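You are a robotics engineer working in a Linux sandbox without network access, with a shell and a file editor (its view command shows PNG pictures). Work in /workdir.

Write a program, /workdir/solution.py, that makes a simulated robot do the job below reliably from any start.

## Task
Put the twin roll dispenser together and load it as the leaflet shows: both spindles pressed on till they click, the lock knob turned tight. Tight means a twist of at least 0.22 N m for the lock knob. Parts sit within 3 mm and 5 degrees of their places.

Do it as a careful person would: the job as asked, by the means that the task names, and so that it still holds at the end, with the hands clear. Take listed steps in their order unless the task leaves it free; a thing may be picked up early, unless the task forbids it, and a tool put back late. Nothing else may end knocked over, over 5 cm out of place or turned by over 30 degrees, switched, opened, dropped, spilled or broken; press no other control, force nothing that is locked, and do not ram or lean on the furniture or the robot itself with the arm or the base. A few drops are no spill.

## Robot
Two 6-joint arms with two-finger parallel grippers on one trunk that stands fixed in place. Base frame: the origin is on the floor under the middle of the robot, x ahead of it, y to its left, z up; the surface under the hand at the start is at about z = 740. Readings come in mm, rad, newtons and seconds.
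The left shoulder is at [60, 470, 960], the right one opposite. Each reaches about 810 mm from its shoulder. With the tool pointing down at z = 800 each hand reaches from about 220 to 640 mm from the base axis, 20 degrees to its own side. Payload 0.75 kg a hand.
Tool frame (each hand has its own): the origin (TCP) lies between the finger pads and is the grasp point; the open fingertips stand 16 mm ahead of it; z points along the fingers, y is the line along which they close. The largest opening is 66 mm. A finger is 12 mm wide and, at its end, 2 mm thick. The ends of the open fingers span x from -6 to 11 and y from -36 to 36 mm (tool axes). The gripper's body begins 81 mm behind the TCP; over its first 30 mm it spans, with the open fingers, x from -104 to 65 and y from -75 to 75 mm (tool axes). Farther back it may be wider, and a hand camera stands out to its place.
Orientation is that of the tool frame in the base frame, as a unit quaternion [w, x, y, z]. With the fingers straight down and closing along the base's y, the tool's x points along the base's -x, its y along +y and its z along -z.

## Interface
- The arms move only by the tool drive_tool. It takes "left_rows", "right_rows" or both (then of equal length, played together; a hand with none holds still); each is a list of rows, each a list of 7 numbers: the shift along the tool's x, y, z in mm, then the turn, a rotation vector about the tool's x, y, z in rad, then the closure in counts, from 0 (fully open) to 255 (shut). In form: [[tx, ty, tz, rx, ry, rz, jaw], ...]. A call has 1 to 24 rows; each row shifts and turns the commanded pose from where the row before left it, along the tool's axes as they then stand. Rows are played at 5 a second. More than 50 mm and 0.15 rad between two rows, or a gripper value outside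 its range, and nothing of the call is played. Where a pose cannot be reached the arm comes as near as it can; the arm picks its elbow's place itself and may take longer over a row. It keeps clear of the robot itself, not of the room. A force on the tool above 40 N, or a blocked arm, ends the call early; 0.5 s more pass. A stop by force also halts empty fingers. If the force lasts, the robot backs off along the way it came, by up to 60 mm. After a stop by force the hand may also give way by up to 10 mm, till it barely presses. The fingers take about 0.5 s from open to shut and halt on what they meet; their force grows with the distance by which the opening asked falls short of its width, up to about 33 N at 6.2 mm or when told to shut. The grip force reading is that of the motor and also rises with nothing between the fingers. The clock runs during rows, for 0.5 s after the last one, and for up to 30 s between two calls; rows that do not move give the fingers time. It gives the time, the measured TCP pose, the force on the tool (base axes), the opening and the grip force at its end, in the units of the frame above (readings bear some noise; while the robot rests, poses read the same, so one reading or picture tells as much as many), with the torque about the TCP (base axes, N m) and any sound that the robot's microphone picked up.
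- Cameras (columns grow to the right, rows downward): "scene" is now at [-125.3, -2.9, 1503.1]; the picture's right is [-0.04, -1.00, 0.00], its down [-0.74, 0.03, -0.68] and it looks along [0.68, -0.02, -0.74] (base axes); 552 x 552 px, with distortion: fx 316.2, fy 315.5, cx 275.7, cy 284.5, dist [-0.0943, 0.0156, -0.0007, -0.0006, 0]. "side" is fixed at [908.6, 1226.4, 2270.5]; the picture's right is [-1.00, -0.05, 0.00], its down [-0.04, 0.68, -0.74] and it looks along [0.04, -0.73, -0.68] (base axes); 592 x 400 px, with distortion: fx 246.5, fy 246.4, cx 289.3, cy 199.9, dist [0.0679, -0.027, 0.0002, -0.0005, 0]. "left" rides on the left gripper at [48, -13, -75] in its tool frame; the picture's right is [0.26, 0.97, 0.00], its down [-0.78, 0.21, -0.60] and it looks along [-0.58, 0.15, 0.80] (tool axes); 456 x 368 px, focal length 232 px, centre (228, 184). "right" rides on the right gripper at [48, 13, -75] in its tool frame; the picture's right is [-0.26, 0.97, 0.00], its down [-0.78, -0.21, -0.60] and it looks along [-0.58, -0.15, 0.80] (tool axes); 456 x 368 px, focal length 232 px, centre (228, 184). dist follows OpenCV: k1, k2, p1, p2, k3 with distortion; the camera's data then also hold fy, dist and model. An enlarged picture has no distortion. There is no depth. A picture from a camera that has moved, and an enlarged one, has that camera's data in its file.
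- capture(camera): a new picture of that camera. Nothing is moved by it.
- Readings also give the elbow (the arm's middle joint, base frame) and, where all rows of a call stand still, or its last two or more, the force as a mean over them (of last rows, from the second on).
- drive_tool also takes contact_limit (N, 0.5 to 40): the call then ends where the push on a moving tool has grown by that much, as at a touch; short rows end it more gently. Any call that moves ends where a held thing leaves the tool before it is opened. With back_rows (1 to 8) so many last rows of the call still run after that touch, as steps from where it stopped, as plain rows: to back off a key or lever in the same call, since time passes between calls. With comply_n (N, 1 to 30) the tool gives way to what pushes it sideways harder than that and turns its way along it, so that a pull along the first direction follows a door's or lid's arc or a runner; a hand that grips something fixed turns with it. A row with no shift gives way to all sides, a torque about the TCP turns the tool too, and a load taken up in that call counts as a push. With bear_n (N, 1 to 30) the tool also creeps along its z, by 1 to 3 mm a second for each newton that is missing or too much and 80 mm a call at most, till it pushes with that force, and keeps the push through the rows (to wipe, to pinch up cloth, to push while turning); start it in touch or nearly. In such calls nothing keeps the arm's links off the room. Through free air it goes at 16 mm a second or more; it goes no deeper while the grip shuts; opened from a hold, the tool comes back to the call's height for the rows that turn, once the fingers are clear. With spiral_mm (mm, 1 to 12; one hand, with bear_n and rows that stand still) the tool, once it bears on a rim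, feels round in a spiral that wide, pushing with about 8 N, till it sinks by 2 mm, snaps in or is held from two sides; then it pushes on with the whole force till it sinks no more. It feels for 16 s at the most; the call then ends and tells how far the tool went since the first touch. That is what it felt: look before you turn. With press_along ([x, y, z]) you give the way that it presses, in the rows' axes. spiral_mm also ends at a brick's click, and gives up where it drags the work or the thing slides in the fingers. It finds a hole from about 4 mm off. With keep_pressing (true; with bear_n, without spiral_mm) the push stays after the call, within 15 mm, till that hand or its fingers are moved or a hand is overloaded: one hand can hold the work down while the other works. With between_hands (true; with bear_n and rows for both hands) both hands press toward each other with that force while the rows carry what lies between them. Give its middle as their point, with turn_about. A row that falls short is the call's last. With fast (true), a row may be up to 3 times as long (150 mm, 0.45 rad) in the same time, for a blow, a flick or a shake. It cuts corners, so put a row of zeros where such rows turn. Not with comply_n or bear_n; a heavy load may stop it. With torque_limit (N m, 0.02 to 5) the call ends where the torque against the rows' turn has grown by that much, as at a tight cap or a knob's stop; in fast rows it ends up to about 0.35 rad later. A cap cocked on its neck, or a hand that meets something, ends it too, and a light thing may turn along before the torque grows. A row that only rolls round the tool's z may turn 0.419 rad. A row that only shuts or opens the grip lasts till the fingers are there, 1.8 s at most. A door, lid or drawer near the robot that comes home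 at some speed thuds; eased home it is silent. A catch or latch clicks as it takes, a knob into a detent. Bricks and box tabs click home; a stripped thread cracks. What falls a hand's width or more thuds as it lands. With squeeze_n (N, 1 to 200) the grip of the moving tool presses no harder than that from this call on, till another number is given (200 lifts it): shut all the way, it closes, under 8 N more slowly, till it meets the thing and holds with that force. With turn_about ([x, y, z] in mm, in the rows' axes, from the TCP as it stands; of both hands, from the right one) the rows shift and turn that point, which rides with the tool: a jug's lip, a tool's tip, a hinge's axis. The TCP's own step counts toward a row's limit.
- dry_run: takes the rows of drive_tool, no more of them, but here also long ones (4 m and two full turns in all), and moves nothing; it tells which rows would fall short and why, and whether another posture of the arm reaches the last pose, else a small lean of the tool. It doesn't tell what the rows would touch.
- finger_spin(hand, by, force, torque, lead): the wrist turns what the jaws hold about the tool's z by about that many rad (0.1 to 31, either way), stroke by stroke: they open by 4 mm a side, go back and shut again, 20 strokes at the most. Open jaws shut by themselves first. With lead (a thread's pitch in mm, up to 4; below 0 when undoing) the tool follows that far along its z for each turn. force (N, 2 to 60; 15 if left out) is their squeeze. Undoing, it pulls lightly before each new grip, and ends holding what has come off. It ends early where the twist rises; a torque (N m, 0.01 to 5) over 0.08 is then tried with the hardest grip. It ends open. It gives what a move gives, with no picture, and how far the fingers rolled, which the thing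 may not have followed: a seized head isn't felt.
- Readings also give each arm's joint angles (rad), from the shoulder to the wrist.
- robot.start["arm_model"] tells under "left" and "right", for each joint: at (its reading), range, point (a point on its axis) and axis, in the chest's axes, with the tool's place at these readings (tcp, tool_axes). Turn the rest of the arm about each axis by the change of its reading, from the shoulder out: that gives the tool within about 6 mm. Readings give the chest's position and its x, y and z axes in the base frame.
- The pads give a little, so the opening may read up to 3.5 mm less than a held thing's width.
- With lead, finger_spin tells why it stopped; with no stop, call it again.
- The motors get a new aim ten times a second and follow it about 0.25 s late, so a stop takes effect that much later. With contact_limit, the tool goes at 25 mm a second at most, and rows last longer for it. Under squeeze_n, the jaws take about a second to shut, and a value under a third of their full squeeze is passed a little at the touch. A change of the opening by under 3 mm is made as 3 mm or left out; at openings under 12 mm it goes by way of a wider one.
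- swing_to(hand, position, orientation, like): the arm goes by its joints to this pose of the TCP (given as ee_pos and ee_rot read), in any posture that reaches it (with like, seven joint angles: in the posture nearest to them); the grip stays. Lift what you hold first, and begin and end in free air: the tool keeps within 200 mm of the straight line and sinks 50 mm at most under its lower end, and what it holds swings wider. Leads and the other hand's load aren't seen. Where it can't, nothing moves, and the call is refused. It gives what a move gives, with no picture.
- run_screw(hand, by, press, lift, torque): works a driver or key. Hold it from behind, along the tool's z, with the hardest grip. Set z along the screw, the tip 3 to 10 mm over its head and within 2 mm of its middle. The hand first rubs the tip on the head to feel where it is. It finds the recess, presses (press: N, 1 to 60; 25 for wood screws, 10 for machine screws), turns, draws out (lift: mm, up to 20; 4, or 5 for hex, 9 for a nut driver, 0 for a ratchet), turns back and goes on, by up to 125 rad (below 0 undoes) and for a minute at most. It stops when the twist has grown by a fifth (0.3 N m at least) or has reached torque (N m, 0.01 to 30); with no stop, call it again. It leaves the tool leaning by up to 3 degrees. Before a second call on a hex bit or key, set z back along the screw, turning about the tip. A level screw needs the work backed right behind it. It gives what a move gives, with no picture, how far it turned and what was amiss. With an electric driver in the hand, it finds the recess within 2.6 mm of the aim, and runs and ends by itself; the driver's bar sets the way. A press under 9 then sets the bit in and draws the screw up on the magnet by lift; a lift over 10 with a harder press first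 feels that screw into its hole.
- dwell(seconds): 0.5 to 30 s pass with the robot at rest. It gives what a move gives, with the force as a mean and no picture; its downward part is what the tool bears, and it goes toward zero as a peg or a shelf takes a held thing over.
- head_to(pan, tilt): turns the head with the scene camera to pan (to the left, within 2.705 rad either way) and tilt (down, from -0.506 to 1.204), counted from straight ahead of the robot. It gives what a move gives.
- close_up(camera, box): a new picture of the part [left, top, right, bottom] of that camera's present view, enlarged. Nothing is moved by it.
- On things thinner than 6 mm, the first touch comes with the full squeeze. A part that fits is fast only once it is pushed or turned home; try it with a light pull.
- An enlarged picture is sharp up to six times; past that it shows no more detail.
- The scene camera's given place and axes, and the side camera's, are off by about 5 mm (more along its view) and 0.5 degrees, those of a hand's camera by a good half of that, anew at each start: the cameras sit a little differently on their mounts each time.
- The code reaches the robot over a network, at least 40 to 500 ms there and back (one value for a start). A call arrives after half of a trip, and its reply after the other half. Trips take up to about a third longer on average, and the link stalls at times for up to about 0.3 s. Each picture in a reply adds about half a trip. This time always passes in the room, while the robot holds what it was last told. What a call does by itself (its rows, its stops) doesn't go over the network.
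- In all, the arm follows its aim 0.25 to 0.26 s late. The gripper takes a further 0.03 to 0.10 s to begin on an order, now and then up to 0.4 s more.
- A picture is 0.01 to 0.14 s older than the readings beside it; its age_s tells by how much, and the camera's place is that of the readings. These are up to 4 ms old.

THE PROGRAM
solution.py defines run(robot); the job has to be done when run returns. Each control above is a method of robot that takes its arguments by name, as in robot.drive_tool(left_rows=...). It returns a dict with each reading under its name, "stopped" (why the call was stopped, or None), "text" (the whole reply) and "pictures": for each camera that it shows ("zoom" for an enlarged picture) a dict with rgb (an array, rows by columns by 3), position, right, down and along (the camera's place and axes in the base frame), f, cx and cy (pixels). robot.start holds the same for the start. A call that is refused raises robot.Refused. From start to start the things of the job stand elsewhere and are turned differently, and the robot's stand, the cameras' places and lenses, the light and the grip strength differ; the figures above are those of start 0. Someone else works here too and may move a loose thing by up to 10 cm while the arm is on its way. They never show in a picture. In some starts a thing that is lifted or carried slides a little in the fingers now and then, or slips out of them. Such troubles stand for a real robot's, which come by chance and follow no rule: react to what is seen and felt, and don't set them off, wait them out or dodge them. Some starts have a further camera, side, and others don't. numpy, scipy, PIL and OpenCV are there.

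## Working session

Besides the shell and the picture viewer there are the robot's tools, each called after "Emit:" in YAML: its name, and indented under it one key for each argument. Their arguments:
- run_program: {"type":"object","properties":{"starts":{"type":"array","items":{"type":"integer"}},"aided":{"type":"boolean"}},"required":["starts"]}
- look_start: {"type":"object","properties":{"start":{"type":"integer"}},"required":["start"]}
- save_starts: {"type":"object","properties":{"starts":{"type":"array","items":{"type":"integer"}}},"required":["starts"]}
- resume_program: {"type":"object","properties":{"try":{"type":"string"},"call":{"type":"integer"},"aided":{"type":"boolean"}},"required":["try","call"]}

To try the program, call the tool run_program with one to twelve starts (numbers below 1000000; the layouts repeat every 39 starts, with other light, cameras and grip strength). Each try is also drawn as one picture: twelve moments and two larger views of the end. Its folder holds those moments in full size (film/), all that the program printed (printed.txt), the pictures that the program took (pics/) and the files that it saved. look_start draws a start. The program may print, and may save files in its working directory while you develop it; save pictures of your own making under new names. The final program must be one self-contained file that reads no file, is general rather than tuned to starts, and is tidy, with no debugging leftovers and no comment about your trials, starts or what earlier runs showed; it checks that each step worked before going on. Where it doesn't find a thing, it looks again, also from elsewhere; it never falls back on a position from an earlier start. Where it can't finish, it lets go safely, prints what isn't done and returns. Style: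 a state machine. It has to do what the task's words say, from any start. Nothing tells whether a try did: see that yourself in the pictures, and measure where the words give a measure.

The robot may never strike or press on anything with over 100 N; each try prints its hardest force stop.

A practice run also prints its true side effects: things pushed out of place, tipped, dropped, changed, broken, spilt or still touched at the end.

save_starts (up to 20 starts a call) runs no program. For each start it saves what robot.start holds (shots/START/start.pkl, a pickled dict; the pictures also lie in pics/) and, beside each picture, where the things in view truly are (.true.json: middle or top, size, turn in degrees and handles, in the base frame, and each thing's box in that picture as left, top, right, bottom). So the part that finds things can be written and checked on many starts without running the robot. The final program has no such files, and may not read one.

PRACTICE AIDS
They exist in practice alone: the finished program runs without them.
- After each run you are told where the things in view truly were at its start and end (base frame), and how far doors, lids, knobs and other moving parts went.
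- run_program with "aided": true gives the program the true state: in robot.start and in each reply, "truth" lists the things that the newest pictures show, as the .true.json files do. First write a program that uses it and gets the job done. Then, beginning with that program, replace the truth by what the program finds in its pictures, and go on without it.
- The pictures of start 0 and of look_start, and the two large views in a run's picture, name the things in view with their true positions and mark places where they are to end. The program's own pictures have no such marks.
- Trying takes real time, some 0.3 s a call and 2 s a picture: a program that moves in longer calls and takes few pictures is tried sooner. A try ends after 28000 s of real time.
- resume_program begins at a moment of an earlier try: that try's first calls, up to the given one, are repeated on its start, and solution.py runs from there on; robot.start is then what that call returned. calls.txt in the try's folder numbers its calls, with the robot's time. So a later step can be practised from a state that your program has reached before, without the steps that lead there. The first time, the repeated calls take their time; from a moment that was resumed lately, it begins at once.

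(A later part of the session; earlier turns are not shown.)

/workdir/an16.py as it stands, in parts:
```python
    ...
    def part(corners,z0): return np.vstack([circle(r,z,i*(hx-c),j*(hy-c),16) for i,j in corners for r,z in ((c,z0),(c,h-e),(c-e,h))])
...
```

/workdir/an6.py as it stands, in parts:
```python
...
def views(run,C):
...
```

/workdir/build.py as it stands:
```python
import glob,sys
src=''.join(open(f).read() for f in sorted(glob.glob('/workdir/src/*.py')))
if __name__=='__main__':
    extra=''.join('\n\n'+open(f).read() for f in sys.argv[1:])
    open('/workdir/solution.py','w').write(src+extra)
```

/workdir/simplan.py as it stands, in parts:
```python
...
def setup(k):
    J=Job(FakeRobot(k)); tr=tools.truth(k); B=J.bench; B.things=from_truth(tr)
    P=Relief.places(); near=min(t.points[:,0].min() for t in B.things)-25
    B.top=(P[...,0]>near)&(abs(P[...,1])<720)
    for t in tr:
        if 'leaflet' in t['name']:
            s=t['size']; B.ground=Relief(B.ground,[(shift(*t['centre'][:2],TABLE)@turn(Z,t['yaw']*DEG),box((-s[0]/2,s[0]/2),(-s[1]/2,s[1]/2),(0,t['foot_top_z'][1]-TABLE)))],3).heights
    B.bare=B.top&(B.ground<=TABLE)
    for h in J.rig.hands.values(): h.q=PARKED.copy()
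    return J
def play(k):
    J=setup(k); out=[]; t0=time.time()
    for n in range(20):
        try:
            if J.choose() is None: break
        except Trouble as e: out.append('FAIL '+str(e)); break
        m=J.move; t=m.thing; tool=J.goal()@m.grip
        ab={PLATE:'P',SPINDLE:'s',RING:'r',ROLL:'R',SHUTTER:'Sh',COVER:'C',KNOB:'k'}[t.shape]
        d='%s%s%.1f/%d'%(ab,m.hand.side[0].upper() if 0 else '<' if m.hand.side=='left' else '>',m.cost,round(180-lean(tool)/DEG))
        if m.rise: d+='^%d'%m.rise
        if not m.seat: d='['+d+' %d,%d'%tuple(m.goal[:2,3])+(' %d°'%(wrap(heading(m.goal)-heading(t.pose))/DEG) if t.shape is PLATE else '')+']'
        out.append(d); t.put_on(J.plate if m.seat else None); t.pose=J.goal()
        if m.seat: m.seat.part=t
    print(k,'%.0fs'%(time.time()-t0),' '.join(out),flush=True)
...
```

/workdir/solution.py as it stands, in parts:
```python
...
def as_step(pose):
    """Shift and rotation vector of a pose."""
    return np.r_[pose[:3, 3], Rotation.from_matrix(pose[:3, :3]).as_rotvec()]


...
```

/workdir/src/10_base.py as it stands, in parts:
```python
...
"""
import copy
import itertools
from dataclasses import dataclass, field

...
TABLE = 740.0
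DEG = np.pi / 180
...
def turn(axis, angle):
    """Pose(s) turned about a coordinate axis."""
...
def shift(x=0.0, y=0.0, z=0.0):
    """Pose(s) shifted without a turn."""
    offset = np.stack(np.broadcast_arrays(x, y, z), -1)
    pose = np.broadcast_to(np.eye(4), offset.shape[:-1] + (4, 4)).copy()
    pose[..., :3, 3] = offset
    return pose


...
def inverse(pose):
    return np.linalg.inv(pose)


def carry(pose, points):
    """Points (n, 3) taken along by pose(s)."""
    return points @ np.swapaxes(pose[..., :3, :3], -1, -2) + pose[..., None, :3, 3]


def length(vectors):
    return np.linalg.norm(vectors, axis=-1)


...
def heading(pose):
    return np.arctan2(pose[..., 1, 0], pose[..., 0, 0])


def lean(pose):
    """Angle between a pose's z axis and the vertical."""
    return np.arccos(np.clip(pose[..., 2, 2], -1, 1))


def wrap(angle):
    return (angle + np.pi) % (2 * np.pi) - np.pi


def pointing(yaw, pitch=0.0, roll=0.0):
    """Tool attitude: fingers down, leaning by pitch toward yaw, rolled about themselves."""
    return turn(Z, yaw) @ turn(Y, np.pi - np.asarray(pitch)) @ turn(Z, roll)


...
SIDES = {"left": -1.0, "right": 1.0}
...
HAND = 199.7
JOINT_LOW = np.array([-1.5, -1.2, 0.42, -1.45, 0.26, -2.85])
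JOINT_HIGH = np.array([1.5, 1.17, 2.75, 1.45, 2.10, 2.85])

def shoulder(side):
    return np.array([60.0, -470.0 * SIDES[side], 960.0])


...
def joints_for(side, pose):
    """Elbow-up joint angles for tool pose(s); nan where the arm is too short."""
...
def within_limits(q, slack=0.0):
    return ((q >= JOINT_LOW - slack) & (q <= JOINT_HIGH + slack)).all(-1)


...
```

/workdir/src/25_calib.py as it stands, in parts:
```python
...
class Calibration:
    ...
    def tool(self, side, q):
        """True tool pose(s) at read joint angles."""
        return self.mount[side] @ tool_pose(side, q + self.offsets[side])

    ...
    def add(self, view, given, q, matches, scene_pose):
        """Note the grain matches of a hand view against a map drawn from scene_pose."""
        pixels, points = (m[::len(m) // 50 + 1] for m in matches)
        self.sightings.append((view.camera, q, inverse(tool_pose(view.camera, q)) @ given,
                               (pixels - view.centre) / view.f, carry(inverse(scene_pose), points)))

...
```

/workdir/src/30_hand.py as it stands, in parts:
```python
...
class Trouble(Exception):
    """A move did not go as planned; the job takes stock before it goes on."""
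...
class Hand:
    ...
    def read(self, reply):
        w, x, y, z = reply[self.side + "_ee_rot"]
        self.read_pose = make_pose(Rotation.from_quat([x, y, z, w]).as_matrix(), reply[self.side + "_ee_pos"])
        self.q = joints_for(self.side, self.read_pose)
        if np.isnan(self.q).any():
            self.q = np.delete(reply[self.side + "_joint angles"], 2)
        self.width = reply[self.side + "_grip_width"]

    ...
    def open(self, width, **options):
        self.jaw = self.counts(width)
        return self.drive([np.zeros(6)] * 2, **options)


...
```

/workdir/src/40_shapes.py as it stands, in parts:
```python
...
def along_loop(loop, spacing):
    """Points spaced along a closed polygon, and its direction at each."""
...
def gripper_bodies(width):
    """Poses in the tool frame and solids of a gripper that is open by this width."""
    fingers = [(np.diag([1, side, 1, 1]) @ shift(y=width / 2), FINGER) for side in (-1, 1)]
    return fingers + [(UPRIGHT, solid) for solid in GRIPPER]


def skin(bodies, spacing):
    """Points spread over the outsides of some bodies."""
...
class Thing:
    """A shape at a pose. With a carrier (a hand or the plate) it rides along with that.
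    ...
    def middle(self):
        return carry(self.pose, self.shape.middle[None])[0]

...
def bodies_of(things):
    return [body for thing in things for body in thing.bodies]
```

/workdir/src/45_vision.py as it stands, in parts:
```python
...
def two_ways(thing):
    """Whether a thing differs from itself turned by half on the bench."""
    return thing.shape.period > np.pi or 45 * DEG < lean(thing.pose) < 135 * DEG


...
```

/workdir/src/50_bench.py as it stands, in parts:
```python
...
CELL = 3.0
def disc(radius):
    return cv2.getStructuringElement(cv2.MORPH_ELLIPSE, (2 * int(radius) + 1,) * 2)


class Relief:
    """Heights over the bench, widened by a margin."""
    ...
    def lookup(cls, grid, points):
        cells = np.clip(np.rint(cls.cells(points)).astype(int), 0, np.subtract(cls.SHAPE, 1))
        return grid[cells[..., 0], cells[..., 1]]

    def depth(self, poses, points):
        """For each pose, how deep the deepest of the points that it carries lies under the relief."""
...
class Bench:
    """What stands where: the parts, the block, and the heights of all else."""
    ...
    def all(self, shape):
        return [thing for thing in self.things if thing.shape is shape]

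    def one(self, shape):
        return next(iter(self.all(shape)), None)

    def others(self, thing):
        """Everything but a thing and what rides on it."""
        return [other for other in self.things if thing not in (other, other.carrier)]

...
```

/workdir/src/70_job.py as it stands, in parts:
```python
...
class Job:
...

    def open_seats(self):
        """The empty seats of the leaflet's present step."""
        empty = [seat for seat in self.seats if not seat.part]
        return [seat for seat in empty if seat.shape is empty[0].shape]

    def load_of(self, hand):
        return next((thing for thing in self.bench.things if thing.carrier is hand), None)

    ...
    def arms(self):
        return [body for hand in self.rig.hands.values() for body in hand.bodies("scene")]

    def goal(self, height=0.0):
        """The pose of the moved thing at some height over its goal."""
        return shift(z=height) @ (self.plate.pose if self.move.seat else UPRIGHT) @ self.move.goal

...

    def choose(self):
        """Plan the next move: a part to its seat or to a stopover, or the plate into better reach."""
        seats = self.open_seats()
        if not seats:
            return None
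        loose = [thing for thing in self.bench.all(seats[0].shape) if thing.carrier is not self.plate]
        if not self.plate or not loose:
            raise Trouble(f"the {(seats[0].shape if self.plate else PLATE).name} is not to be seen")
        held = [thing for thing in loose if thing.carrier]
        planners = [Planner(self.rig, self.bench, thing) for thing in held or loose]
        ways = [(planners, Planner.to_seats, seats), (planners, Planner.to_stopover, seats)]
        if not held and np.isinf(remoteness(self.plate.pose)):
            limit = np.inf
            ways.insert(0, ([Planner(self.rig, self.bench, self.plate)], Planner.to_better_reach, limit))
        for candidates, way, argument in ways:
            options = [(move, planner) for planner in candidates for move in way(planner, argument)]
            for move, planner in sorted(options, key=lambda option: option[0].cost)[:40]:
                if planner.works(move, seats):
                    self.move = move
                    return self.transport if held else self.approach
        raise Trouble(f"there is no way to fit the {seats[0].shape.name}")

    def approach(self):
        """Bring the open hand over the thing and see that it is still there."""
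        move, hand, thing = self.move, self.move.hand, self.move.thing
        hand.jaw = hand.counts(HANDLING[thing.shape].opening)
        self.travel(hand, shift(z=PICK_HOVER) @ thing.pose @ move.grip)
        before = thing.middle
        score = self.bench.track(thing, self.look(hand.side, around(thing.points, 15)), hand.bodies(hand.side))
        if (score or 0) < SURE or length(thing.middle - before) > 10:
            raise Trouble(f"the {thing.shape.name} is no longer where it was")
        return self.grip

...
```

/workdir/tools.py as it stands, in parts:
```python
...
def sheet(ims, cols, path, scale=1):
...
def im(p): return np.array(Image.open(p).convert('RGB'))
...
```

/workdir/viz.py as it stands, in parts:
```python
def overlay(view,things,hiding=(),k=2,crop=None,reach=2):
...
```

```bash
cd /workdir; python3 - <<'E'
def sub(f,a,b):
    s=open(f).read(); assert a in s,(f,a); open(f,'w').write(s.replace(a,b,1))
f='/workdir/src/10_base.py'
sub(f,"0.42, -1.45, 0.26","0.42, -2.2, 0.26"); sub(f,"2.75, 1.45, 2.10","2.75, 2.2, 2.10")
sub(f,"import copy\nimport itertools\n","import functools\nimport itertools\n")
f='/workdir/src/70_job.py'
s=open(f).read()
a=s.index('    def choose(self):'); b=s.index('    def approach(self):')
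s=s[:a]+'''    def choose(self):
        """Plan the next move: a part to its seat or to a stopover, or the plate into better reach."""
        empty = [seat for seat in self.seats if not seat.part]
        if not empty:
            return None
        self.move = next_move(self.rig, self.bench, empty)
        if not self.move:
            raise Trouble(f"there is no way to fit the {empty[0].shape.name}")
        return self.transport if self.move.thing.carrier else self.approach

'''+s[b:]
a=s.index('    def open_seats(self):'); b=s.index('    def load_of(')
s=s[:a]+s[b:]
open(f,'w').write(s)
f='/workdir/src/50_bench.py'
sub(f,'''    def others(self, thing):''','''    def loose(self, shape):
        return [thing for thing in self.all(shape) if not isinstance(thing.carrier, Thing)]

    def others(self, thing):''')
E
cat > src/60_plan.py <<'E'


# ----------------------------------------------------------------- planning

@dataclass
class Handling:
    """How a kind of part is held.

    One of the spots (in the part's frame) is brought to one of the contacts (in the
    tool frame) with the fingers leaning by one of the pitches (degrees). They come
    and go with the opening, and hold the width with the squeeze (N).
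    """
    spots: list
    contacts: list
    pitches: range
    width: float
    opening: float
    squeeze: float = 200.0


HANDLING = {
    PLATE: Handling([(0, 0, 131)], [(4, 0, 7)], range(-30, 46, 15), 8, 36),
    SPINDLE: Handling([(0, 0, z) for z in (20, 70, 84)], [(4, 0, 4)], range(-45, 56, 10), 36, 62),
    RING: Handling([(0, 0, 8)], [(4, 0, 9.5)], range(-30, 41, 10), 56, 66),
    ROLL: Handling([(0, 0, 90)], [(4, -36, 5), (4, 36, 5)], range(-30, 31, 15), 32, 46, 18),
    SHUTTER: Handling([(x, 0, 80) for x in (-28, 28)], [(4, 0, 8)], range(-40, 41, 10), 4, 12),
    COVER: Handling([(0, 0, 123)], [(4, 0, 10)], range(-30, 41, 10), 42, 60),
    KNOB: Handling([(0, 0, 15)], [(0, 0, 7)], range(-40, 41, 20), 33, 46),
}
PICK_HOVER = 50.0
FARTHEST = 690.0
PARKED = np.array([-0.78, -0.39, 1.9, 0.0, 1.63, 0.0])


@dataclass(eq=False)
class Seat:
    """A part's place in the plate's frame.

    A hand serves it well up to reach from its shoulder. The part starts to go in
    at mouth above it, and may be let go from drop above it.
    """
    shape: Shape
    pose: np.ndarray
    reach: float
    mouth: float
    drop: float = 0.0
    part: Thing = None

    def goals(self):
        """The poses in the plate's frame in which a part fills this seat."""
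        period = self.shape.period if self.shape in (SHUTTER, COVER) else 15 * DEG
        return self.pose @ turn(Z, np.arange(0, 2 * np.pi - 0.01, period))


def leaflet():
    """The seats in the order in which they are filled."""
    pegs = (-PEG_X, PEG_X)
    return [*(Seat(SPINDLE, shift(x, 0, FLOOR), 640, 16) for x in pegs),
            *(Seat(RING, shift(x, 0, FLOOR), 630, 104, 30) for x in pegs),
            *(Seat(ROLL, shift(x, 0, FLOOR + 10), 610, 94, 26) for x in pegs),
            Seat(SHUTTER, shift(*SLOT), 520, 13.6),
            Seat(COVER, shift(z=FLOOR), 600, POST_TOP - FLOOR),
            Seat(KNOB, shift(z=FLOOR + 131), 500, 8)]


@dataclass(eq=False)
class Move:
    """A hand takes a thing by a grip (the tool's pose in the thing's frame) to a goal.

    With a seat the goal is in the plate's frame; without one it is a spot on the bench.
    The hand lets go from rise above the goal.
    """
    cost: float
    hand: Hand
    thing: Thing
    grip: np.ndarray
    goal: np.ndarray
    rise: float
    seat: Seat = None

    @property
    def hover(self):
        return self.seat.mouth + 7 if self.seat else 12.0


@functools.cache
def hand_points(width):
    return skin(gripper_bodies(width), 11)


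def distance_from(side, poses):
    return length(poses[..., :2, 3] - shoulder(side)[:2])


def lies(pose):
    return 45 * DEG < lean(pose) < 135 * DEG


def grips_for(thing):
    """Tool poses in a thing's frame by which it can be taken as it stands."""
    way, pose = HANDLING[thing.shape], thing.pose
    if lies(pose):
        skews = np.add.outer((0, 180), (-28, -14, 0, 14, 28)).reshape(-1, 1) * DEG
        facings = turn(Z, np.arctan2(pose[1, 2], pose[0, 2]) + skews) @ turn(X, np.array([-15, 0, 15]) * DEG)
    else:
        facings = turn(Z, heading(pose) + np.arange(0, 360, {SHUTTER: 180, KNOB: 60}.get(thing.shape, 15)) * DEG)
    attitudes = (facings.reshape(-1, 1, 4, 4) @ pointing(0, np.array(way.pitches) * DEG)).reshape(-1, 4, 4)
    tools = np.concatenate([shift(*spot) @ attitudes @ shift(*-np.array(contact))
                            for spot in carry(pose, np.array(way.spots)) for contact in way.contacts])
    tips = carry(tools, np.array([[x, side * (way.opening / 2 + 2), 16] for x in (-2, 10) for side in (-1, 1)]))
    back = np.maximum(TABLE + 1.5 - tips[..., 2].min(1), 0) / -tools[:, 2, 2]
    grips = (inverse(pose) @ tools @ shift(z=-back))[way.contacts[0][2] + back < 13.5]
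    if thing.shape is SPINDLE:
        points = carry(grips, hand_points(way.opening))
        beside = (points[..., 2] > -3) & (points[..., 2] < SPINDLE.high[2] + 3)
        grips = grips[~(beside & (length(points[..., :2]) < SPINDLE.high[0] + 2.5)).any(1)]
    return grips


def grip_costs(shape, grips, seated):
    """What speaks against some grips, for a part that goes to its seat or that is only put down."""
    if shape is SPINDLE:
        skew, off_middle = abs(grips[:, 2, 1]), abs(grips[:, 2, 3] - 70)
        return np.where(seated & ((skew > 0.12) | (off_middle > 25)), np.inf, 6 * skew + off_middle / 30)
    if shape is KNOB and seated:
        return np.where(lean(grips) > 170 * DEG, 0, np.inf)
    return 0.5 * grips[:, 0, 1] ** 2 * (shape is COVER)


def route(hand, start, end, points, reliefs):
    """Tool poses from start to end that keep the points clear of all that stands about, or None.

    The tool rises straight up, crosses by the joints and comes straight down.
    """
    calibration = hand.rig.calibration
    first, last = calibration.joints(hand.side, np.array([start, end]))
    if np.isnan([first, last]).any():
        return None
    rows = int((abs(last - first) / (0.06, 0.1, 0.1, 0.12, 0.12, 0.12)).max()) + 3
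    share = np.linspace(0, 1, 3 * rows + 1)
    apart = abs(share - share[:, None]) * 3 * rows
    for relief, tuck in itertools.product(reliefs, (0, 0.3, 0.6)):
        bulge = np.outer(np.sin(np.pi * share), (0, -tuck, tuck, 0, 0, 0))
        poses = calibration.tool(hand.side, first + np.outer(share, last - first) + bulge)
        need = np.maximum(relief.depth(poses, points) + 1.3 * relief.margin, 0)
        lift = (need - 14 * np.maximum(apart - 1, 0)).max(1)
        lift = np.minimum(np.maximum.accumulate(lift), np.maximum.accumulate(lift[::-1])[::-1])
        up, down = (np.linspace(0, height, int(height / 16) + 2) for height in lift[[0, -1]])
        path = np.concatenate([shift(z=up) @ start, (shift(z=lift) @ poses)[::3], shift(z=down[::-1]) @ end])
        if within_limits(calibration.joints(hand.side, path), 0.08).all():
            return path
    return None


class Planner:
    """Finds moves for one thing among all the others."""

    def __init__(self, rig, bench, thing):
        self.rig, self.bench, self.thing = rig, bench, thing
        self.tight, self.near, self.wide = (bench.relief(margin, without=thing) for margin in (3, 9, 21))
        self.points = hand_points(HANDLING[thing.shape].opening)
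        if thing.carrier:
            self.grips, self.picking = inverse(thing.local)[None], {thing.carrier: np.zeros(1)}
        else:
            grips = grips_for(thing)
            picking = {hand: self.effort(hand, thing.pose @ grips, 0, PICK_HOVER)[0] for hand in rig.hands.values()}
            usable = np.isfinite(list(picking.values())).any(0)
            self.grips = grips[usable]
            self.picking = {hand: cost[usable] for hand, cost in picking.items() if np.isfinite(cost).any()}

    def strain(self, hand, tools, hover):
        joints = self.rig.calibration.joints
        return (strain(joints(hand.side, tools)) + strain(joints(hand.side, shift(z=hover) @ tools))
                + 0.6 * (np.pi - lean(tools)) ** 2)

    def effort(self, hand, tools, cost, hover, drop=0.0):
        """Some costs plus what it takes to reach tool poses, and how far above each the hand has to stop."""
        cost = cost + np.zeros(tools.shape[:-2])
        cost[np.isfinite(cost)] += self.strain(hand, tools[np.isfinite(cost)], hover)
        tried = np.isfinite(cost) & (cost <= np.sort(cost, axis=None)[:1200][-1])
        rise, crowded = np.full(cost.shape, np.inf), np.zeros(cost.shape)
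        rise[tried] = np.maximum(self.tight.depth(tools[tried], self.points) + 1, 0)
        clear = rise <= drop
        crowded[clear] = self.near.depth(tools[clear], self.points) > rise[clear]
        return np.where(clear, cost + rise / 25 + crowded, np.inf), rise

    def moves(self, goals, goal_costs, seat=None):
        """The best few moves of each hand to one of the goals."""
        frame = self.bench.one(PLATE).pose if seat else UPRIGHT
        hover, drop = (seat.mouth + 10, seat.drop) if seat else (PICK_HOVER, 0)
        for hand, picking in self.picking.items() if len(goals) else ():
            cost = goal_costs[:, None] + picking + grip_costs(self.thing.shape, self.grips, bool(seat))
            cost, rise = self.effort(hand, frame @ goals[:, None] @ self.grips, cost, hover, drop)
            for i in np.argsort(cost.min(1))[:12]:
                for j in np.argsort(cost[i])[:2]:
                    if np.isfinite(cost[i, j]):
                        yield Move(cost[i, j], hand, self.thing, self.grips[j], goals[i], rise[i, j], seat)

    def to_seats(self, seats):
        return [move for seat in seats for move in self.moves(seat.goals(), np.zeros(len(seat.goals())), seat)]

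    def free_spots(self, yaws, room):
        """Poses in which the thing would rest on bare wood with some room around it."""
        rest = self.thing.shape.rests[0]
        x, y = np.mgrid[240:640:15, -660:661:15].reshape(2, -1, 1)
        spots = (shift(x, y, TABLE) @ turn(Z, yaws)).reshape(-1, 4, 4)
        free = cv2.erode(np.uint8(self.bench.bare), disc(6 / CELL)) > 0
        free &= self.bench.relief(room, without=self.thing).heights <= TABLE
        rim = cv2.convexHull(np.float32(carry(rest, self.thing.shape.points)[:, :2]))[:, 0]
        rim = along_loop(np.pad(rim, ((0, 0), (0, 1))), 20)[0]
        for scale in (0, 0.33, 0.67, 1):
            centred = rim.mean(0) + scale * (rim - rim.mean(0))
            spots = spots[Relief.lookup(free, carry(spots, centred)).all(1)]
        return spots @ rest

    def to_stopover(self, seats):
        """Moves that put the thing down where a hand can take it on to one of the seats."""
        shape = self.thing.shape
        if shape is SHUTTER or not self.picking:
            return []
        grips = grips_for(Thing(shape, shift(z=TABLE) @ shape.rests[0]))
        goals = self.bench.one(PLATE).pose @ np.concatenate([seat.goals() for seat in seats])
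        fitting = {hand: self.effort(hand, goals[:, None] @ grips, grip_costs(shape, grips, True),
                                     seats[0].mouth + 10, seats[0].drop)[0].min(0) for hand in self.rig.hands.values()}
        fitting = {hand: cost for hand, cost in fitting.items() if np.isfinite(cost).any()}
        spots = self.free_spots(np.arange(0, 360, 30) * DEG, 15)
        for hands in (self.picking, fitting):
            spots = spots[sum((distance_from(hand.side, spots) < FARTHEST for hand in hands), np.zeros(len(spots))) > 0]
        spots = np.random.default_rng(0).permutation(spots)[:400]
        onward = np.full(len(spots), np.inf)
        for hand, cost in fitting.items():
            tools = spots[:, None] @ grips[np.isfinite(cost)]
            onward = np.minimum(onward, (cost[np.isfinite(cost)] + self.strain(hand, tools, PICK_HOVER)).min(1))
        return list(self.moves(spots, onward + self.crowding(spots, 36) + 3))

    def crowding(self, spots, room):
        return self.bench.relief(room, without=self.thing).depth(spots, self.thing.shape.points[::3]) > 5

    def to_better_reach(self, seats, limit):
        """Moves that bring the plate to where its remoteness is under a limit."""
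        plate = self.thing
        spots = self.free_spots(heading(plate.pose) + np.arange(-180, 180, 12) * DEG, 15)
        costs = remoteness(self.bench, seats, spots)
        spots, costs = spots[costs < limit], costs[costs < limit]
        costs += 2 * abs(wrap(heading(spots) - heading(plate.pose))) + length(spots[:, :3, 3] - plate.pose[:3, 3]) / 400
        costs += 1.5 * self.crowding(spots, 30) + 1.5 * self.crowding(spots, 60)
        best = np.argsort(costs)[:600:2]
        return list(self.moves(spots[best], costs[best]))

    def carrying(self, move, start):
        """The route by which a move carries its thing from a tool pose to above its goal, or None."""
        frame = self.bench.one(PLATE).pose if move.seat else UPRIGHT
        load = [self.thing, *(other for other in self.bench.things if other.carrier is self.thing)]
        points = carry(inverse(self.thing.pose @ move.grip), skin(bodies_of(load), 16))
        return route(move.hand, start, shift(z=move.hover) @ frame @ move.goal @ move.grip,
                     np.vstack([self.points, points]), (self.wide, self.near))

    def works(self, move):
        """Whether the hand gets to the thing, and with it to the goal."""
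        pick = self.thing.pose @ move.grip
        parked = self.rig.calibration.tool(move.hand.side, PARKED)
        return self.carrying(move, pick) is not None and (self.thing.carrier or route(
            move.hand, parked, shift(z=PICK_HOVER) @ pick, self.points, (self.wide, self.near)) is not None)


def remoteness(bench, seats, plate_poses):
    """How hard it would be to fill some seats with the plate at these poses."""
    total = 0
    for seat in seats:
        costs = []
        for side in SIDES:
            far = np.mean([distance_from(side, part.pose) > FARTHEST for part in bench.loose(seat.shape)] or [0])
            beyond = np.maximum(distance_from(side, plate_poses @ seat.pose) - seat.reach, 0)
            costs.append((beyond / 25) ** 2 + far * (30 if seat.shape is SHUTTER else 5))
        total = total + np.minimum(*costs)
    return total


def first_that_works(options, sequel):
    """The cheapest of some (move, planner) pairs that works and after which the sequel finds a way on."""
    tries = 0
    for move, planner in sorted(options, key=lambda option: option[0].cost):
        if not planner.works(move):
            continue
        if move.seat:
            return move
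        thing = move.thing
        before, thing.carrier, thing.local = (thing.carrier, thing.local), None, move.goal
        goes_on = sequel(thing)
        thing.carrier, thing.local = before
        tries += 1
        if goes_on or tries > 8:
            return move if goes_on else None
    return None


def part_move(rig, bench, seats, parts, stopovers=True):
    """The best move for one of some parts toward one of some seats, or None."""
    planners = [Planner(rig, bench, part) for part in parts]
    options = [(move, planner) for planner in planners for move in planner.to_seats(seats)]
    move = first_that_works(options, None)
    if stopovers and (not move or move.cost > 4.5):
        options += [(move, planner) for planner in planners for move in planner.to_stopover(seats)]
        move = first_that_works(options, lambda part: part_move(rig, bench, seats, [part], False))
    return move


def next_move(rig, bench, empty):
    """The next move toward filling the empty seats in their order, or None."""
    shape, plate = empty[0].shape, bench.one(PLATE)
    seats, parts = [seat for seat in empty if seat.shape is shape], bench.loose(shape)
    held = [part for part in parts if part.carrier]
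    if held:
        return part_move(rig, bench, seats, held)

    def plate_move(limit):
        planner = Planner(rig, bench, plate)
        return first_that_works([(move, planner) for move in planner.to_better_reach(empty, limit)],
                                lambda _: part_move(rig, bench, seats, parts))

    worthwhile = remoteness(bench, empty, plate.pose) - 5
    if shape in (SPINDLE, RING):
        worthwhile = min(worthwhile, 8)
    early = worthwhile > 0 and len(empty) > 4 and plate_move(worthwhile)
    return early or part_move(rig, bench, seats, parts) or shape is not KNOB and plate_move(np.inf) or None
E
sed -i 's/return thing.shape.period > np.pi or 45 \* DEG < lean(thing.pose) < 135 \* DEG/return thing.shape.period > np.pi or lies(thing.pose)/' src/45_vision.py
python3 - <<'E'
f='/workdir/src/60_plan.py'; s=open(f).read(); d='def lies(pose):\n    return 45 * DEG < lean(pose) < 135 * DEG\n\n\n'
open(f,'w').write(s.replace(d,''))
f='/workdir/src/10_base.py'; s=open(f).read(); open(f,'w').write(s.replace('def wrap(',d+'def wrap('))
E
sed -i 's/near=min(t.points\[:,0\].min() for t in B.things)-25/near=min(t.points[:,0].min() for t in B.things)-15/' simplan.py
cat > sp.sh <<'E'
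export OMP_NUM_THREADS=1 OPENBLAS_NUM_THREADS=1; cd /workdir
(python3 simplan.py $(seq 0 19) > tmp/p1.txt 2>&1 &  python3 simplan.py $(seq 20 38) > tmp/p2.txt 2>&1; wait); cut -c1-230 tmp/p1.txt tmp/p2.txt
E
sed -i "s|d='%s%s%.1f/%d'%.*|d='%s%s'%(ab,'<' if m.hand.side=='left' else '>')+('%.0f'%m.cost if m.cost>2.5 else '')|; s|if m.rise: d+='^%d'%m.rise|if m.rise>18: d+='^'|" simplan.py; bash sp.sh
```

```text
0 6s s< s<5 r< [r<4 270,135] [P>9 480,-150 0°] r>5 R> [R<4 300,30] R> Sh> C> k>
1 5s s<3 [s<5 278,540] s< r< [r<5 300,-30] [P>9 405,-570 -12°] r> R> [R<4 345,30] R> Sh> C> k>
2 3s s> s<4 [P>10 390,-30 12°] r< [r<8 510,-45] r> R< R< Sh> C> k>
3 5s s> s<3 [r<4 315,45] r> [P>14 375,120 24°] r< R< R< Sh< [C>4 465,-525] C> FAIL there is no way to fit the lock knob
4 4s s< s> [P>14 390,-30 155°] r< r< R< R< Sh> C> k>
5 4s s> s< [P>7 375,-30 0°] r< [r<7 495,-30] r> R< R< Sh> C> k>
6 7s [s>5 476,-599] s> [s>7 461,-599] s> r> r< R< [R<4 345,90] R> Sh> C> k>
7 4s [P>11 390,-60 -60°] s<3 s<3 r> r< R< R<3 Sh> C> k>
8 4s s> [P>13 435,-120 -119°] s< r> [P>9 345,-150 132°] r< R< R> Sh> C> k>
9 5s s< s>3 r> r< [P>15 525,-600 60°] [R<4 390,0] R> [R<4 405,-60] R> Sh> C> k>
10 3s s< [P<11 390,-45 96°] s< r< r< R< R< Sh> C> k>
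11 6s s<3 [s>5 401,-614] s> r< [P>17 450,-75 144°] r< R< [P>6 390,60 -48°] R< Sh> C> FAIL there is no way to fit the lock knob
12 2s s> s< r> [P>3 330,-45 0°] r< R< R< Sh> C> k>
13 5s s< [s<5 289,105] s>4 [P>11 390,-15 -11°] r< r< R< R< Sh> C> k>
14 4s s> s>3 [P>12 390,-105 84°] r< [r<6 330,75] r> R< R>4 Sh> C> k>
15 7s [s<4 375,112] s> [s<5 435,101] s> [P>9 360,-30 -96°] r< [r<6 480,-30] r> R< R< Sh> C> [k>4 390,-570] k>
16 6s [P>10 345,-135 12°] s< [s<5 427,44] s> r> r< R< [R<4 315,90] R> Sh> C> k>
17 6s [P>13 390,30 47°] s<3 [s<4 424,600] s< r< r< [P<3 360,60 59°] R< R< Sh> C> FAIL there is no way to fit the lock knob
18 6s s< [s<5 299,499] s< r< [P<15 420,-30 -11°] r< [P>11 435,-90 -24°] R< [R<6 420,75] R> Sh> C> FAIL there is no way to fit the lock knob
19 4s s< s> [P>8 375,-15 0°] r< r< R< R< Sh> C> k>
20 6s s< [s<7 420,101] s>3 r< [r<4 285,60] [P>8 450,-150 -23°] r> R> [R<4 315,30] R> Sh> C> k>
21 4s s< [P>7 405,-45 -36°] [s>8 424,-600] s>4 r> r< R< R< Sh> C> k>
22 3s s> s> [P>16 390,-105 168°] r< [P>7 375,-30 12°] [r<7 495,-45] r> R< R< Sh> C> k>
23 4s s< s>5 [P>11 330,45 95°] r< r< R< R< Sh> C> k>
24 2s [P>10 390,-75 -71°] s< s<4 r> r> R< R< Sh> C> k>
25 4s s> [P>3 345,-75 11°] [s<4 409,299] s< r> r< R< R< Sh> C> k>
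26 3s [P>7 405,-45 36°] s< [s<5 360,337] s< r< r< R< R< Sh>3 C> k>
27 3s [P>8 390,-60 -23°] s> s<3 r< [r<5 255,15] r> R< R< Sh> C> k>
28 3s [P>7 375,-45 72°] s< [s<4 284,626] s< r< r< R< R< Sh> C> [k>3 495,-315] k>
29 2s [P>9 405,-60 119°] s< s< r> r< R< R< Sh> C> k>
30 4s s<3 [s>4 431,-285] [P>8 375,-30 -12°] s> r< [r<7 495,-45] r> R< R< Sh> C> k>
31 3s s> s>4 [P>7 345,-30 143°] r< r<3 R< R< Sh> C> k>
32 2s s<4 FAIL there is no way to fit the spindle
33 5s s< [s<5 435,578] [P<10 405,-60 0°] s< r< r< R< R< Sh> C> [k>4 480,-615] k>
34 4s s< s< [P<9 360,45 95°] r< r< R< R< Sh> C> FAIL there is no way to fit the lock knob
35 2s s> [P>7 360,-45 0°] s< r< [r<6 480,-30] r> R< R< Sh> C> k>
36 2s s> FAIL there is no way to fit the spindle
37 3s s> [P>11 405,-45 108°] s< r< r< R< R< Sh> C> [k>3 480,-315] k>
38 5s s< [s<5 329,514] [P<12 390,60 -96°] s< r< r< R< R< Sh> [C>3 420,-495] C> FAIL there is no way to fit the lock knob
```

```bash
cd /workdir; sed -i 's/far \* (30 if seat.shape is SHUTTER else 5)/far * (30 if seat.shape in (SHUTTER, KNOB) else 5)/' src/60_plan.py
cat > t1.py <<'E'
from simplan import *
for k in (32,36):
    J=setup(k); B=J.bench; h=J.rig.hands['left']
    t=max(B.all(SPINDLE),key=lambda t:t.middle[0]); P=Planner(J.rig,B,t); G=grips_for(t); T=t.pose@G
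    s=P.strain(h,T,50); ok=np.isfinite(s); print(k,t.middle,len(G),ok.sum(),P.tight.depth(T[ok],P.points), P.picking.keys())
    w=T[:,:3,3]-200*T[:,:3,2]-shoulder('left'); d=length(w); i=np.argsort(d)[:6]
    for j in i: print(round(d[j]),joints_for('left',T[j]),G[j,2,3].round(),G[j,2,1].round(2),round(180-lean(T[j])/DEG),P.tight.depth(T[j:j+1],P.points))
E
python3 t1.py
```

```text
32 [639.  48. 758.] 882 4 [78.46 50.46 44.99 68.05] dict_keys([])
566 [ 0.44  1.16  0.92  1.26  0.58 -1.94] 88.0 0.45 56 [68.05]
571 [0.47 1.15 0.87 0.85 0.56 1.6 ] 92.0 -0.45 47 [50.46]
574 [ 0.48  1.15  0.85  0.82  0.56 -1.5 ] 87.0 0.45 47 [44.99]
575 [0.49 1.17 0.83 0.81 0.55 1.65] 78.0 -0.45 47 [78.46]
584 [0.51 1.18 0.73 0.42 0.67 2.02] 91.0 -0.45 38 [53.04]
588 [ 0.52  1.19  0.68  0.4   0.69 -1.09] 85.0 0.45 38 [-1.5]
36 [657.  41. 758.] 882 2 [58.19 81.06] dict_keys([])
553 [ 0.52  1.11  1.03  1.43  0.25 -1.91] 16.0 -0.45 56 [73.41]
564 [0.54 1.12 0.94 0.48 0.31 2.18] 12.0 0.45 47 [81.06]
568 [ 0.55  1.12  0.9   0.43  0.34 -0.91] 17.0 -0.45 47 [58.19]
571 [ 0.45  1.19  0.87  1.23  0.53 -1.86] 15.0 -0.23 56 [33.85]
573 [ 0.47  1.19  0.86  1.15  0.46 -1.42] 19.0 -0.47 55 [56.64]
578 [0.48 1.18 0.81 0.76 0.54 1.73] 10.0 0.23 47 [91.]
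```

```bash
cd /workdir; python3 - <<'E'
def sub(f,a,b):
    s=open(f).read(); assert a in s,(f,a); open(f,'w').write(s.replace(a,b,1))
sub('/workdir/src/10_base.py',"[1.5, 1.17,","[1.5, 1.2,")
f='/workdir/src/60_plan.py'
s=open(f).read()
a=s.index('def next_move(')
s=s[:a]+'''def next_move(rig, bench, empty):
    """The next move toward filling the empty seats in their order, or None."""
    shape, plate = empty[0].shape, bench.one(PLATE)
    parts = bench.loose(shape)

    def seats_for(kind):
        return [seat for seat in empty if seat.shape is kind]

    def fitting(_=None):
        return part_move(rig, bench, seats_for(shape), parts)

    def shifting_plate(limit):
        planner = Planner(rig, bench, plate)
        return first_that_works([(move, planner) for move in planner.to_better_reach(empty, limit)], fitting)

    def clearing():
        others = [thing for thing in bench.things if thing.shape is not shape and seats_for(thing.shape)]
        for thing in sorted(others, key=lambda thing: min(length(thing.middle - part.middle) for part in parts))[:3]:
            planner = Planner(rig, bench, thing) if not thing.carrier else None
            options = [(move, planner) for move in planner.aside(parts)] if planner else []
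            if move := first_that_works(options, fitting, 2):
                return move
        return None

    if held := [part for part in parts if part.carrier]:
        return part_move(rig, bench, seats_for(shape), held)
    worthwhile = min(remoteness(bench, empty, plate.pose) - 5, 8 if shape in (SPINDLE, RING) else np.inf)
    return (worthwhile > 0 and len(empty) > 4 and shifting_plate(worthwhile)
            or fitting() or clearing() or shape is not KNOB and shifting_plate(np.inf) or None)
'''
s=s.replace('def first_that_works(options, sequel):','def first_that_works(options, sequel, tries=8):').replace('''    tries = 0
    for move, planner in sorted''','''    for move, planner in sorted''').replace('''        tries += 1
        if goes_on or tries > 8:''','''        tries -= 1
        if goes_on or not tries:''')
s=s.replace('''    def crowding(self''','''    def aside(self, parts):
        """Moves that put the thing down well away from some parts."""
        if self.thing.shape is SHUTTER:
            return []
        spots = np.random.default_rng(0).permutation(self.free_spots(np.arange(0, 360, 30) * DEG, 21))[:400]
        nearest = np.min([length(spots[:, :3, 3] - thing.middle) for thing in (*parts, self.bench.one(PLATE))], 0)
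        return list(self.moves(spots, np.maximum(400 - nearest, 0) / 50 + self.crowding(spots, 45)))

    def crowding(self''')
open(f,'w').write(s)
E
export OMP_NUM_THREADS=1 OPENBLAS_NUM_THREADS=1; python3 simplan.py 32 36 3 11 17 18 34 38
```

```text
32 8s s<4 [s<11 360,146] s> r> r< [P>12 465,-165 0°] [R<5 300,-60] R> [R<4 300,105] R> Sh> C> [k>3 510,-540] k>
36 7s s> [R< 435,525] [s<10 394,-74] s> [P>14 405,-105 -156°] r< [r<5 345,75] r> R< [R<5 360,90] R> Sh> C> k>
3 8s s> s<3 [r<4 330,45] r> [P>18 405,-555 48°] [r<3 315,15] r> [R<4 330,45] R> [R<4 330,45] R> Sh> C> k>
11 9s s<3 [s>5 401,-614] s> r< [P>17 450,-75 144°] r< R< [P>6 390,60 -48°] R< Sh> C> FAIL there is no way to fit the lock knob
17 5s [P>13 390,30 47°] s<3 [s<4 424,600] s< r< [P<5 345,45 36°] r< R< R< Sh> C> FAIL there is no way to fit the lock knob
18 5s s< [s<5 299,499] s< r< r<3 [P<11 435,-75 -24°] R< [R<5 420,75] R> Sh> C> FAIL there is no way to fit the lock knob
34 4s s< s< [P>10 360,0 95°] r< r<^ R< R< Sh> C> k>
38 6s s< [s<5 323,540] s< r< r< [P>15 465,-105 -72°] R< [R<4 360,90] R> Sh> C> k>
```

```bash
cd /workdir; cat > dev.py <<'E'
# ---- dev only
import pickle as _pk, time as _tm, os as _os, sys as _sys, traceback as _tb, io as _io
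np.set_printoptions(precision=2,suppress=True,linewidth=200)
_T=[]
def tr(*a):
    s=' '.join(('%.2f'%x if isinstance(x,(float,np.floating)) else str(x)) for x in a); _T.append(s); open('trace.txt','a').write(s+'\n')
class Logged:
    def __init__(s,robot):
        s.r=robot; s.start=robot.start; s.Refused=robot.Refused; s.n=0; s.t=robot.start.get('time',0); s.last=robot.start; s.truth=None
    def __getattr__(s,k):
        f=getattr(s.r,k)
        def g(**a):
            r=f(**a); s.n+=1; s.t=r.get('time',s.t); s.truth=r.get('truth',s.truth)
            if 'time' in r:
                s.last=r; h=a.get('hand') or ('left' if 'left_rows' in a else 'right')
                ex=[l for l in r['text'].split('\n') if not l.startswith(('time','left','right','chest','head')) or 'turned' in l or 'rolled' in l]
                open('calls.log','a').write('%d %.1f %s %s %s p%s F%s w%s g%s %s %s\n'%(s.n,s.t,k,h,{x:y for x,y in a.items() if x not in('left_rows','right_rows','position','orientation','like','hand')},r[h+'_ee_pos'],r[h+'_ft_force'],r[h+'_grip_width'],r[h+'_finger_force'],r['stopped'] or '',ex or ''))
                if ex or r['stopped']: tr('   !',s.n,r['stopped'] or '',' | '.join(ex)[:300])
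            return r
        return g
def _consts():
    d={k:v for k,v in globals().items() if isinstance(v,(type,Shape,Solid)) and getattr(v,'__module__',__name__)==__name__}
    return d
def _save(job,R,state):
    ids={id(v):k for k,v in _consts().items()}; ids[id(R)]='robot'
    class P(_pk.Pickler):
        def persistent_id(s,o): return ids.get(id(o))
    import zlib
    b=_io.BytesIO(); P(b).dump((job,R.n,state)); open('snap_%d.pkl'%R.n,'wb').write(zlib.compress(b.getvalue(),1))
def _load(path,R):
    import zlib
    class U(_pk.Unpickler):
        def persistent_load(s,k): return R if k=='robot' else globals()[k]
    return U(_io.BytesIO(zlib.decompress(open(path,'rb').read()))).load()
exec(open('/workdir/viz.py').read())
_views=[]
_look=Job.look
def _l(s,*a,**k):
    v=_look(s,*a,**k); _views.extend((s.rig.robot.n,x,s.arms()) for x in v); return v
Job.look=_l
_judge=judge; _quiet=[0]
def judge(thing,views,hiding,*a,**k):
    b=thing.pose; m=thing.middle; r=_judge(thing,views,hiding,*a,**k)
    if 'reaches' not in k and (views[0].size[0]<1000 or length(thing.middle-m)>2 or (r or 0)<.6):
        tr('   fit',thing.shape.name,[v.camera[0] for v in views],r if r is None else round(r,2),thing.middle-m,as_step(thing.pose@inverse(b))[3:]/DEG)
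    return r
_bm=Bench.map_the_rest
def _m(s,view,hiding):
    _bm(s,view,hiding)
    H=s.relief(3).heights-TABLE
    cv2.imwrite('map.jpg',np.vstack([cv2.resize(overlay(view,s.things,hiding,1),None,fx=.6,fy=.6,interpolation=cv2.INTER_AREA)[::-1,::-1,::-1],cv2.resize(np.uint8(np.dstack([s.top*100,s.bare*100,np.clip(H*.8+(H>0)*50,0,255)])),(1020,480),interpolation=cv2.INTER_NEAREST)[::-1,::-1]]))
Bench.map_the_rest=_m
def run(robot):
    R=Logged(robot); t0=_tm.time()
    if R.t>0:
        job,R.n,name=_load(open('/workdir/resume.txt').read().strip(),R); state=getattr(job,name)
        for k,v in vars(Job(R)).items(): job.__dict__.setdefault(k,v)
    else: job=Job(R); state=job.calibrate
    if _os.path.exists('/workdir/hook.py'): exec(open('/workdir/hook.py').read(),globals())
    steps=0
    try:
        while state:
            _save(job,R,state.__name__); m=job.move; name=state.__name__
            if globals().get('STOP') and STOP(job,name): break
            tr('%d %.0fs %s'%(R.n,R.t,name),*([m.thing.shape.name,m.hand.side,'seat' if m.seat else 'spot %s'%m.goal[:2,3],'cost %.1f pitch %d->%d rise %d'%(m.cost,180-lean(m.thing.pose@m.grip)/DEG,180-lean(job.goal()@m.grip)/DEG,m.rise)] if name=='approach' else []))
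            try: state=state()
            except Trouble as e: tr('TROUBLE',e); state=job.on_trouble(e) if hasattr(job,'on_trouble') else job.recover
            for n,v,hid in _views: cv2.imwrite('v_%d_%s.jpg'%(n,v.camera),overlay(v,job.bench.things,hid,2)[...,::-1],[1,88])
            _views.clear()
    except Exception: tr(_tb.format_exc()[-900:])
    tr('end %d calls %.0fs sim %.0fs real'%(R.n,R.t,_tm.time()-t0),'seated',sum(bool(s.part) for s in job.seats))
    print('\n'.join([l for l in _T[:-1] if l.startswith(('TROUBLE','Trace'))][-4:]+_T[-1:]))
E
cat > hook.py <<'E'
STOP=lambda job,name: name=='insert'
E
python3 build.py dev.py; python3 -c "exec(open('solution.py').read())"
```

```text
(no output)
```

Emit:
run_program:
  starts: [12]
  aided: true

```text
start 12: the program ran to its end; ended at 111 s after 79 calls; force stops 0; side effects: none; picture: runs/011_start12/film.png
truly, at the start (base frame, mm): back plate middle [494.0, -78.0, 811.0], turned -89.0 degrees; dispenser cover middle [511.0, -462.0, 805.0], turned -79.0 degrees; shutter middle [364.0, -320.0, 793.0], turned -88.0 degrees; brake ring middle [288.0, 151.0, 745.0], turned -76.0 degrees; pink toilet roll middle [447.0, 161.0, 789.0], turned 165.0 degrees; brake ring middle [338.0, -5.0, 745.0], turned 23.0 degrees; pink toilet roll middle [401.0, 340.0, 789.0], turned 94.0 degrees; lock knob middle [287.0, -318.0, 751.0], turned -95.0 degrees; roll spindle middle [332.0, -136.0, 758.0], turned 168.0 degrees; roll spindle middle [582.0, 329.0, 758.0], turned -162.0 degrees; slotted block middle [364.0, -320.0, 754.0], turned -88.0 degrees
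truly, at the end (base frame, mm): back plate middle [494.0, -78.0, 811.0], turned -89.0 degrees; dispenser cover middle [511.0, -462.0, 805.0], turned -79.0 degrees; brake ring middle [288.0, 151.0, 745.0], turned -76.0 degrees; pink toilet roll middle [447.0, 161.0, 789.0], turned 165.0 degrees; brake ring middle [338.0, -5.0, 745.0], turned 23.0 degrees; pink toilet roll middle [401.0, 340.0, 789.0], turned 94.0 degrees; lock knob middle [287.0, -318.0, 751.0], turned -95.0 degrees; roll spindle middle [332.0, -136.0, 758.0], turned 168.0 degrees; roll spindle middle [582.0, 329.0, 758.0], turned -162.0 degrees; slotted block middle [364.0, -320.0, 754.0], turned -88.0 degrees; dispenser leaflet middle [758.0, -55.0, 873.0], turned -105.0 degrees
TROUBLE the spindle is not in the hand
end 79 calls 111s sim 72s real seated 0
```

```bash
cd /workdir/runs/011_start12; cat trace.txt; tail -8 calls.log; ls
```

```text
0 0s calibrate
54 68s survey
58 68s choose
58 68s approach spindle right seat cost 1.7 pitch 35->54 rise 0
   fit spindle ['r'] 0.90 [ 0.04 -0.29  0.  ] [-0.    0.   -0.03]
61 82s grip
TROUBLE the spindle is not in the hand
79 111s recover
end 79 calls 111s sim 72s real seated 0
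72 97.4 drive_tool right {} p[313.1, -114.8, 825.3] F[-0.2, 0.6, 2.3] w62.1 g0.0  
73 99.4 drive_tool right {} p[313.2, -113.3, 825.2] F[-0.1, -0.2, 1.9] w62.1 g0.0  
74 101.4 drive_tool right {} p[314.3, -111.4, 826.4] F[-0.4, 0.5, 2.8] w62.1 g0.0  
75 103.5 drive_tool right {} p[312.3, -116.5, 823.2] F[-0.9, -2.8, 2.0] w62.1 g0.1  
76 105.3 drive_tool right {} p[314.1, -114.8, 825.2] F[-0.2, -1.6, 1.3] w62.1 g0.1  
77 107.3 drive_tool right {} p[314.0, -113.4, 825.5] F[0.0, -0.3, 1.6] w62.1 g0.0  
78 109.4 drive_tool right {} p[313.9, -113.0, 825.8] F[-0.1, 0.5, 1.6] w62.1 g0.1  
79 110.6 drive_tool right {'squeeze_n': 200.0} p[314.4, -112.9, 825.8] F[0.4, -0.5, 1.3] w0.0 g13.3  
calls.log
calls.txt
film
film.png
map.jpg
pics
printed.txt
snap_0.pkl
snap_54.pkl
snap_58.pkl
snap_61.pkl
snap_79.pkl
solution.py
trace.txt
v_61_right.jpg
```

View /workdir/runs/011_start12/map.jpg

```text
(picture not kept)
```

```bash
cd /workdir/runs/011_start12; grep -A30 "^59 " calls.log; cd /workdir; cat > snap.py <<'E'
import build,sys,os
_cwd=os.getcwd(); os.chdir('/workdir/tmp')
exec(build.src+open('/workdir/dev.py').read()); os.chdir(_cwd)
def snap(run,n):
    import glob
    class R: pass
    return _load(glob.glob('/workdir/runs/%03d_*/snap_%d.pkl'%(run,n))[0],R())[0]
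E
python3 -c "
from snap import *
J=snap(11,61); m=J.move; print(m.thing.pose,m.grip,m.thing.pose@m.grip,m.hand.pose,m.hand.read_pose,sep='\n')"
```

```text
59 78.5 drive_tool right {} p[433.9, -420.3, 942.4] F[2.0, 0.7, 3.0] w62.1 g0.0  
60 82.2 drive_tool right {} p[317.7, -120.2, 825.3] F[0.5, 0.6, 2.4] w62.1 g0.1  
62 83.5 drive_tool right {} p[317.7, -120.3, 824.9] F[-0.3, 0.6, 2.0] w62.1 g0.0  
63 84.8 drive_tool right {} p[315.6, -119.4, 824.5] F[0.3, 0.8, 1.9] w62.1 g0.0  
64 85.8 drive_tool right {} p[314.5, -118.8, 824.4] F[0.0, 1.6, 1.7] w62.1 g0.1  
65 86.8 drive_tool right {} p[313.6, -117.6, 823.6] F[0.9, 3.3, -0.4] w62.1 g0.0  
66 88.2 drive_tool right {} p[313.1, -119.1, 822.4] F[1.1, 2.8, -0.6] w62.1 g0.1  
67 89.7 drive_tool right {} p[313.1, -118.9, 823.0] F[-0.7, -2.7, 0.8] w62.1 g0.1  
68 91.1 drive_tool right {} p[313.1, -118.1, 823.8] F[-1.7, -3.5, 0.8] w62.1 g0.0  
69 92.5 drive_tool right {} p[313.5, -117.3, 824.3] F[-0.7, -2.4, 0.2] w62.1 g0.0  
70 93.9 drive_tool right {} p[312.7, -117.3, 824.1] F[1.1, 1.4, 2.1] w62.1 g0.1  
71 95.3 drive_tool right {} p[312.2, -115.9, 824.5] F[0.2, 0.8, 1.8] w62.1 g0.1  
72 97.4 drive_tool right {} p[313.1, -114.8, 825.3] F[-0.2, 0.6, 2.3] w62.1 g0.0  
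73 99.4 drive_tool right {} p[313.2, -113.3, 825.2] F[-0.1, -0.2, 1.9] w62.1 g0.0  
74 101.4 drive_tool right {} p[314.3, -111.4, 826.4] F[-0.4, 0.5, 2.8] w62.1 g0.0  
75 103.5 drive_tool right {} p[312.3, -116.5, 823.2] F[-0.9, -2.8, 2.0] w62.1 g0.1  
76 105.3 drive_tool right {} p[314.1, -114.8, 825.2] F[-0.2, -1.6, 1.3] w62.1 g0.1  
77 107.3 drive_tool right {} p[314.0, -113.4, 825.5] F[0.0, -0.3, 1.6] w62.1 g0.0  
78 109.4 drive_tool right {} p[313.9, -113.0, 825.8] F[-0.1, 0.5, 1.6] w62.1 g0.1  
79 110.6 drive_tool right {'squeeze_n': 200.0} p[314.4, -112.9, 825.8] F[0.4, -0.5, 1.3] w0.0 g13.3  
[[  -0.     -0.21   -0.98  385.09]
 [   0.     -0.98    0.21 -144.49]
 [  -1.     -0.      0.    758.  ]
 [   0.      0.      0.      1.  ]]
[[-0.57 -0.    0.82 -0.98]
 [-0.    1.   -0.   -0.  ]
 [-0.82 -0.   -0.57 75.57]
 [ 0.    0.    0.    1.  ]]
[[   0.8    -0.21    0.56  311.13]
 [  -0.17   -0.98   -0.12 -128.95]
 [   0.57    0.     -0.82  758.98]
 [   0.      0.      0.      1.  ]]
[[   0.8    -0.22    0.56  313.76]
 [  -0.19   -0.97   -0.12 -130.02]
 [   0.57   -0.01   -0.82  819.46]
 [   0.      0.      0.      1.  ]]
[[   0.76   -0.19    0.62  317.7 ]
 [  -0.16   -0.98   -0.11 -120.2 ]
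 [   0.63   -0.02   -0.78  825.3 ]
 [   0.      0.      0.      1.  ]]
```

```bash
cd /workdir; python3 -c "
from tools import *
a=im('shots/0/pics/000_side.png'); print(a.shape)
b=im('runs/011_start12/film.png'); print(b.shape)
import os; print(sorted(os.listdir('runs/011_start12/film')))
sheet([cv2.resize(a[90:290,200:460],None,fx=3.5,fy=3.5,interpolation=cv2.INTER_CUBIC)],1,'tmp/a.png')"; tail -5 runs/011_start12/calls.txt
```

```text
(400, 592, 3)
(1000, 1280, 3)
['00_0s.png', '01_11s.png', '02_17s.png', '03_30s.png', '04_43s.png', '05_49s.png', '06_60s.png', '07_68s.png', '08_84s.png', '09_95s.png', '10_101s.png', '11_111s.png']
75 103.5 s drive_tool
76 105.3 s drive_tool
77 107.3 s drive_tool
78 109.4 s drive_tool
79 110.6 s drive_tool
```

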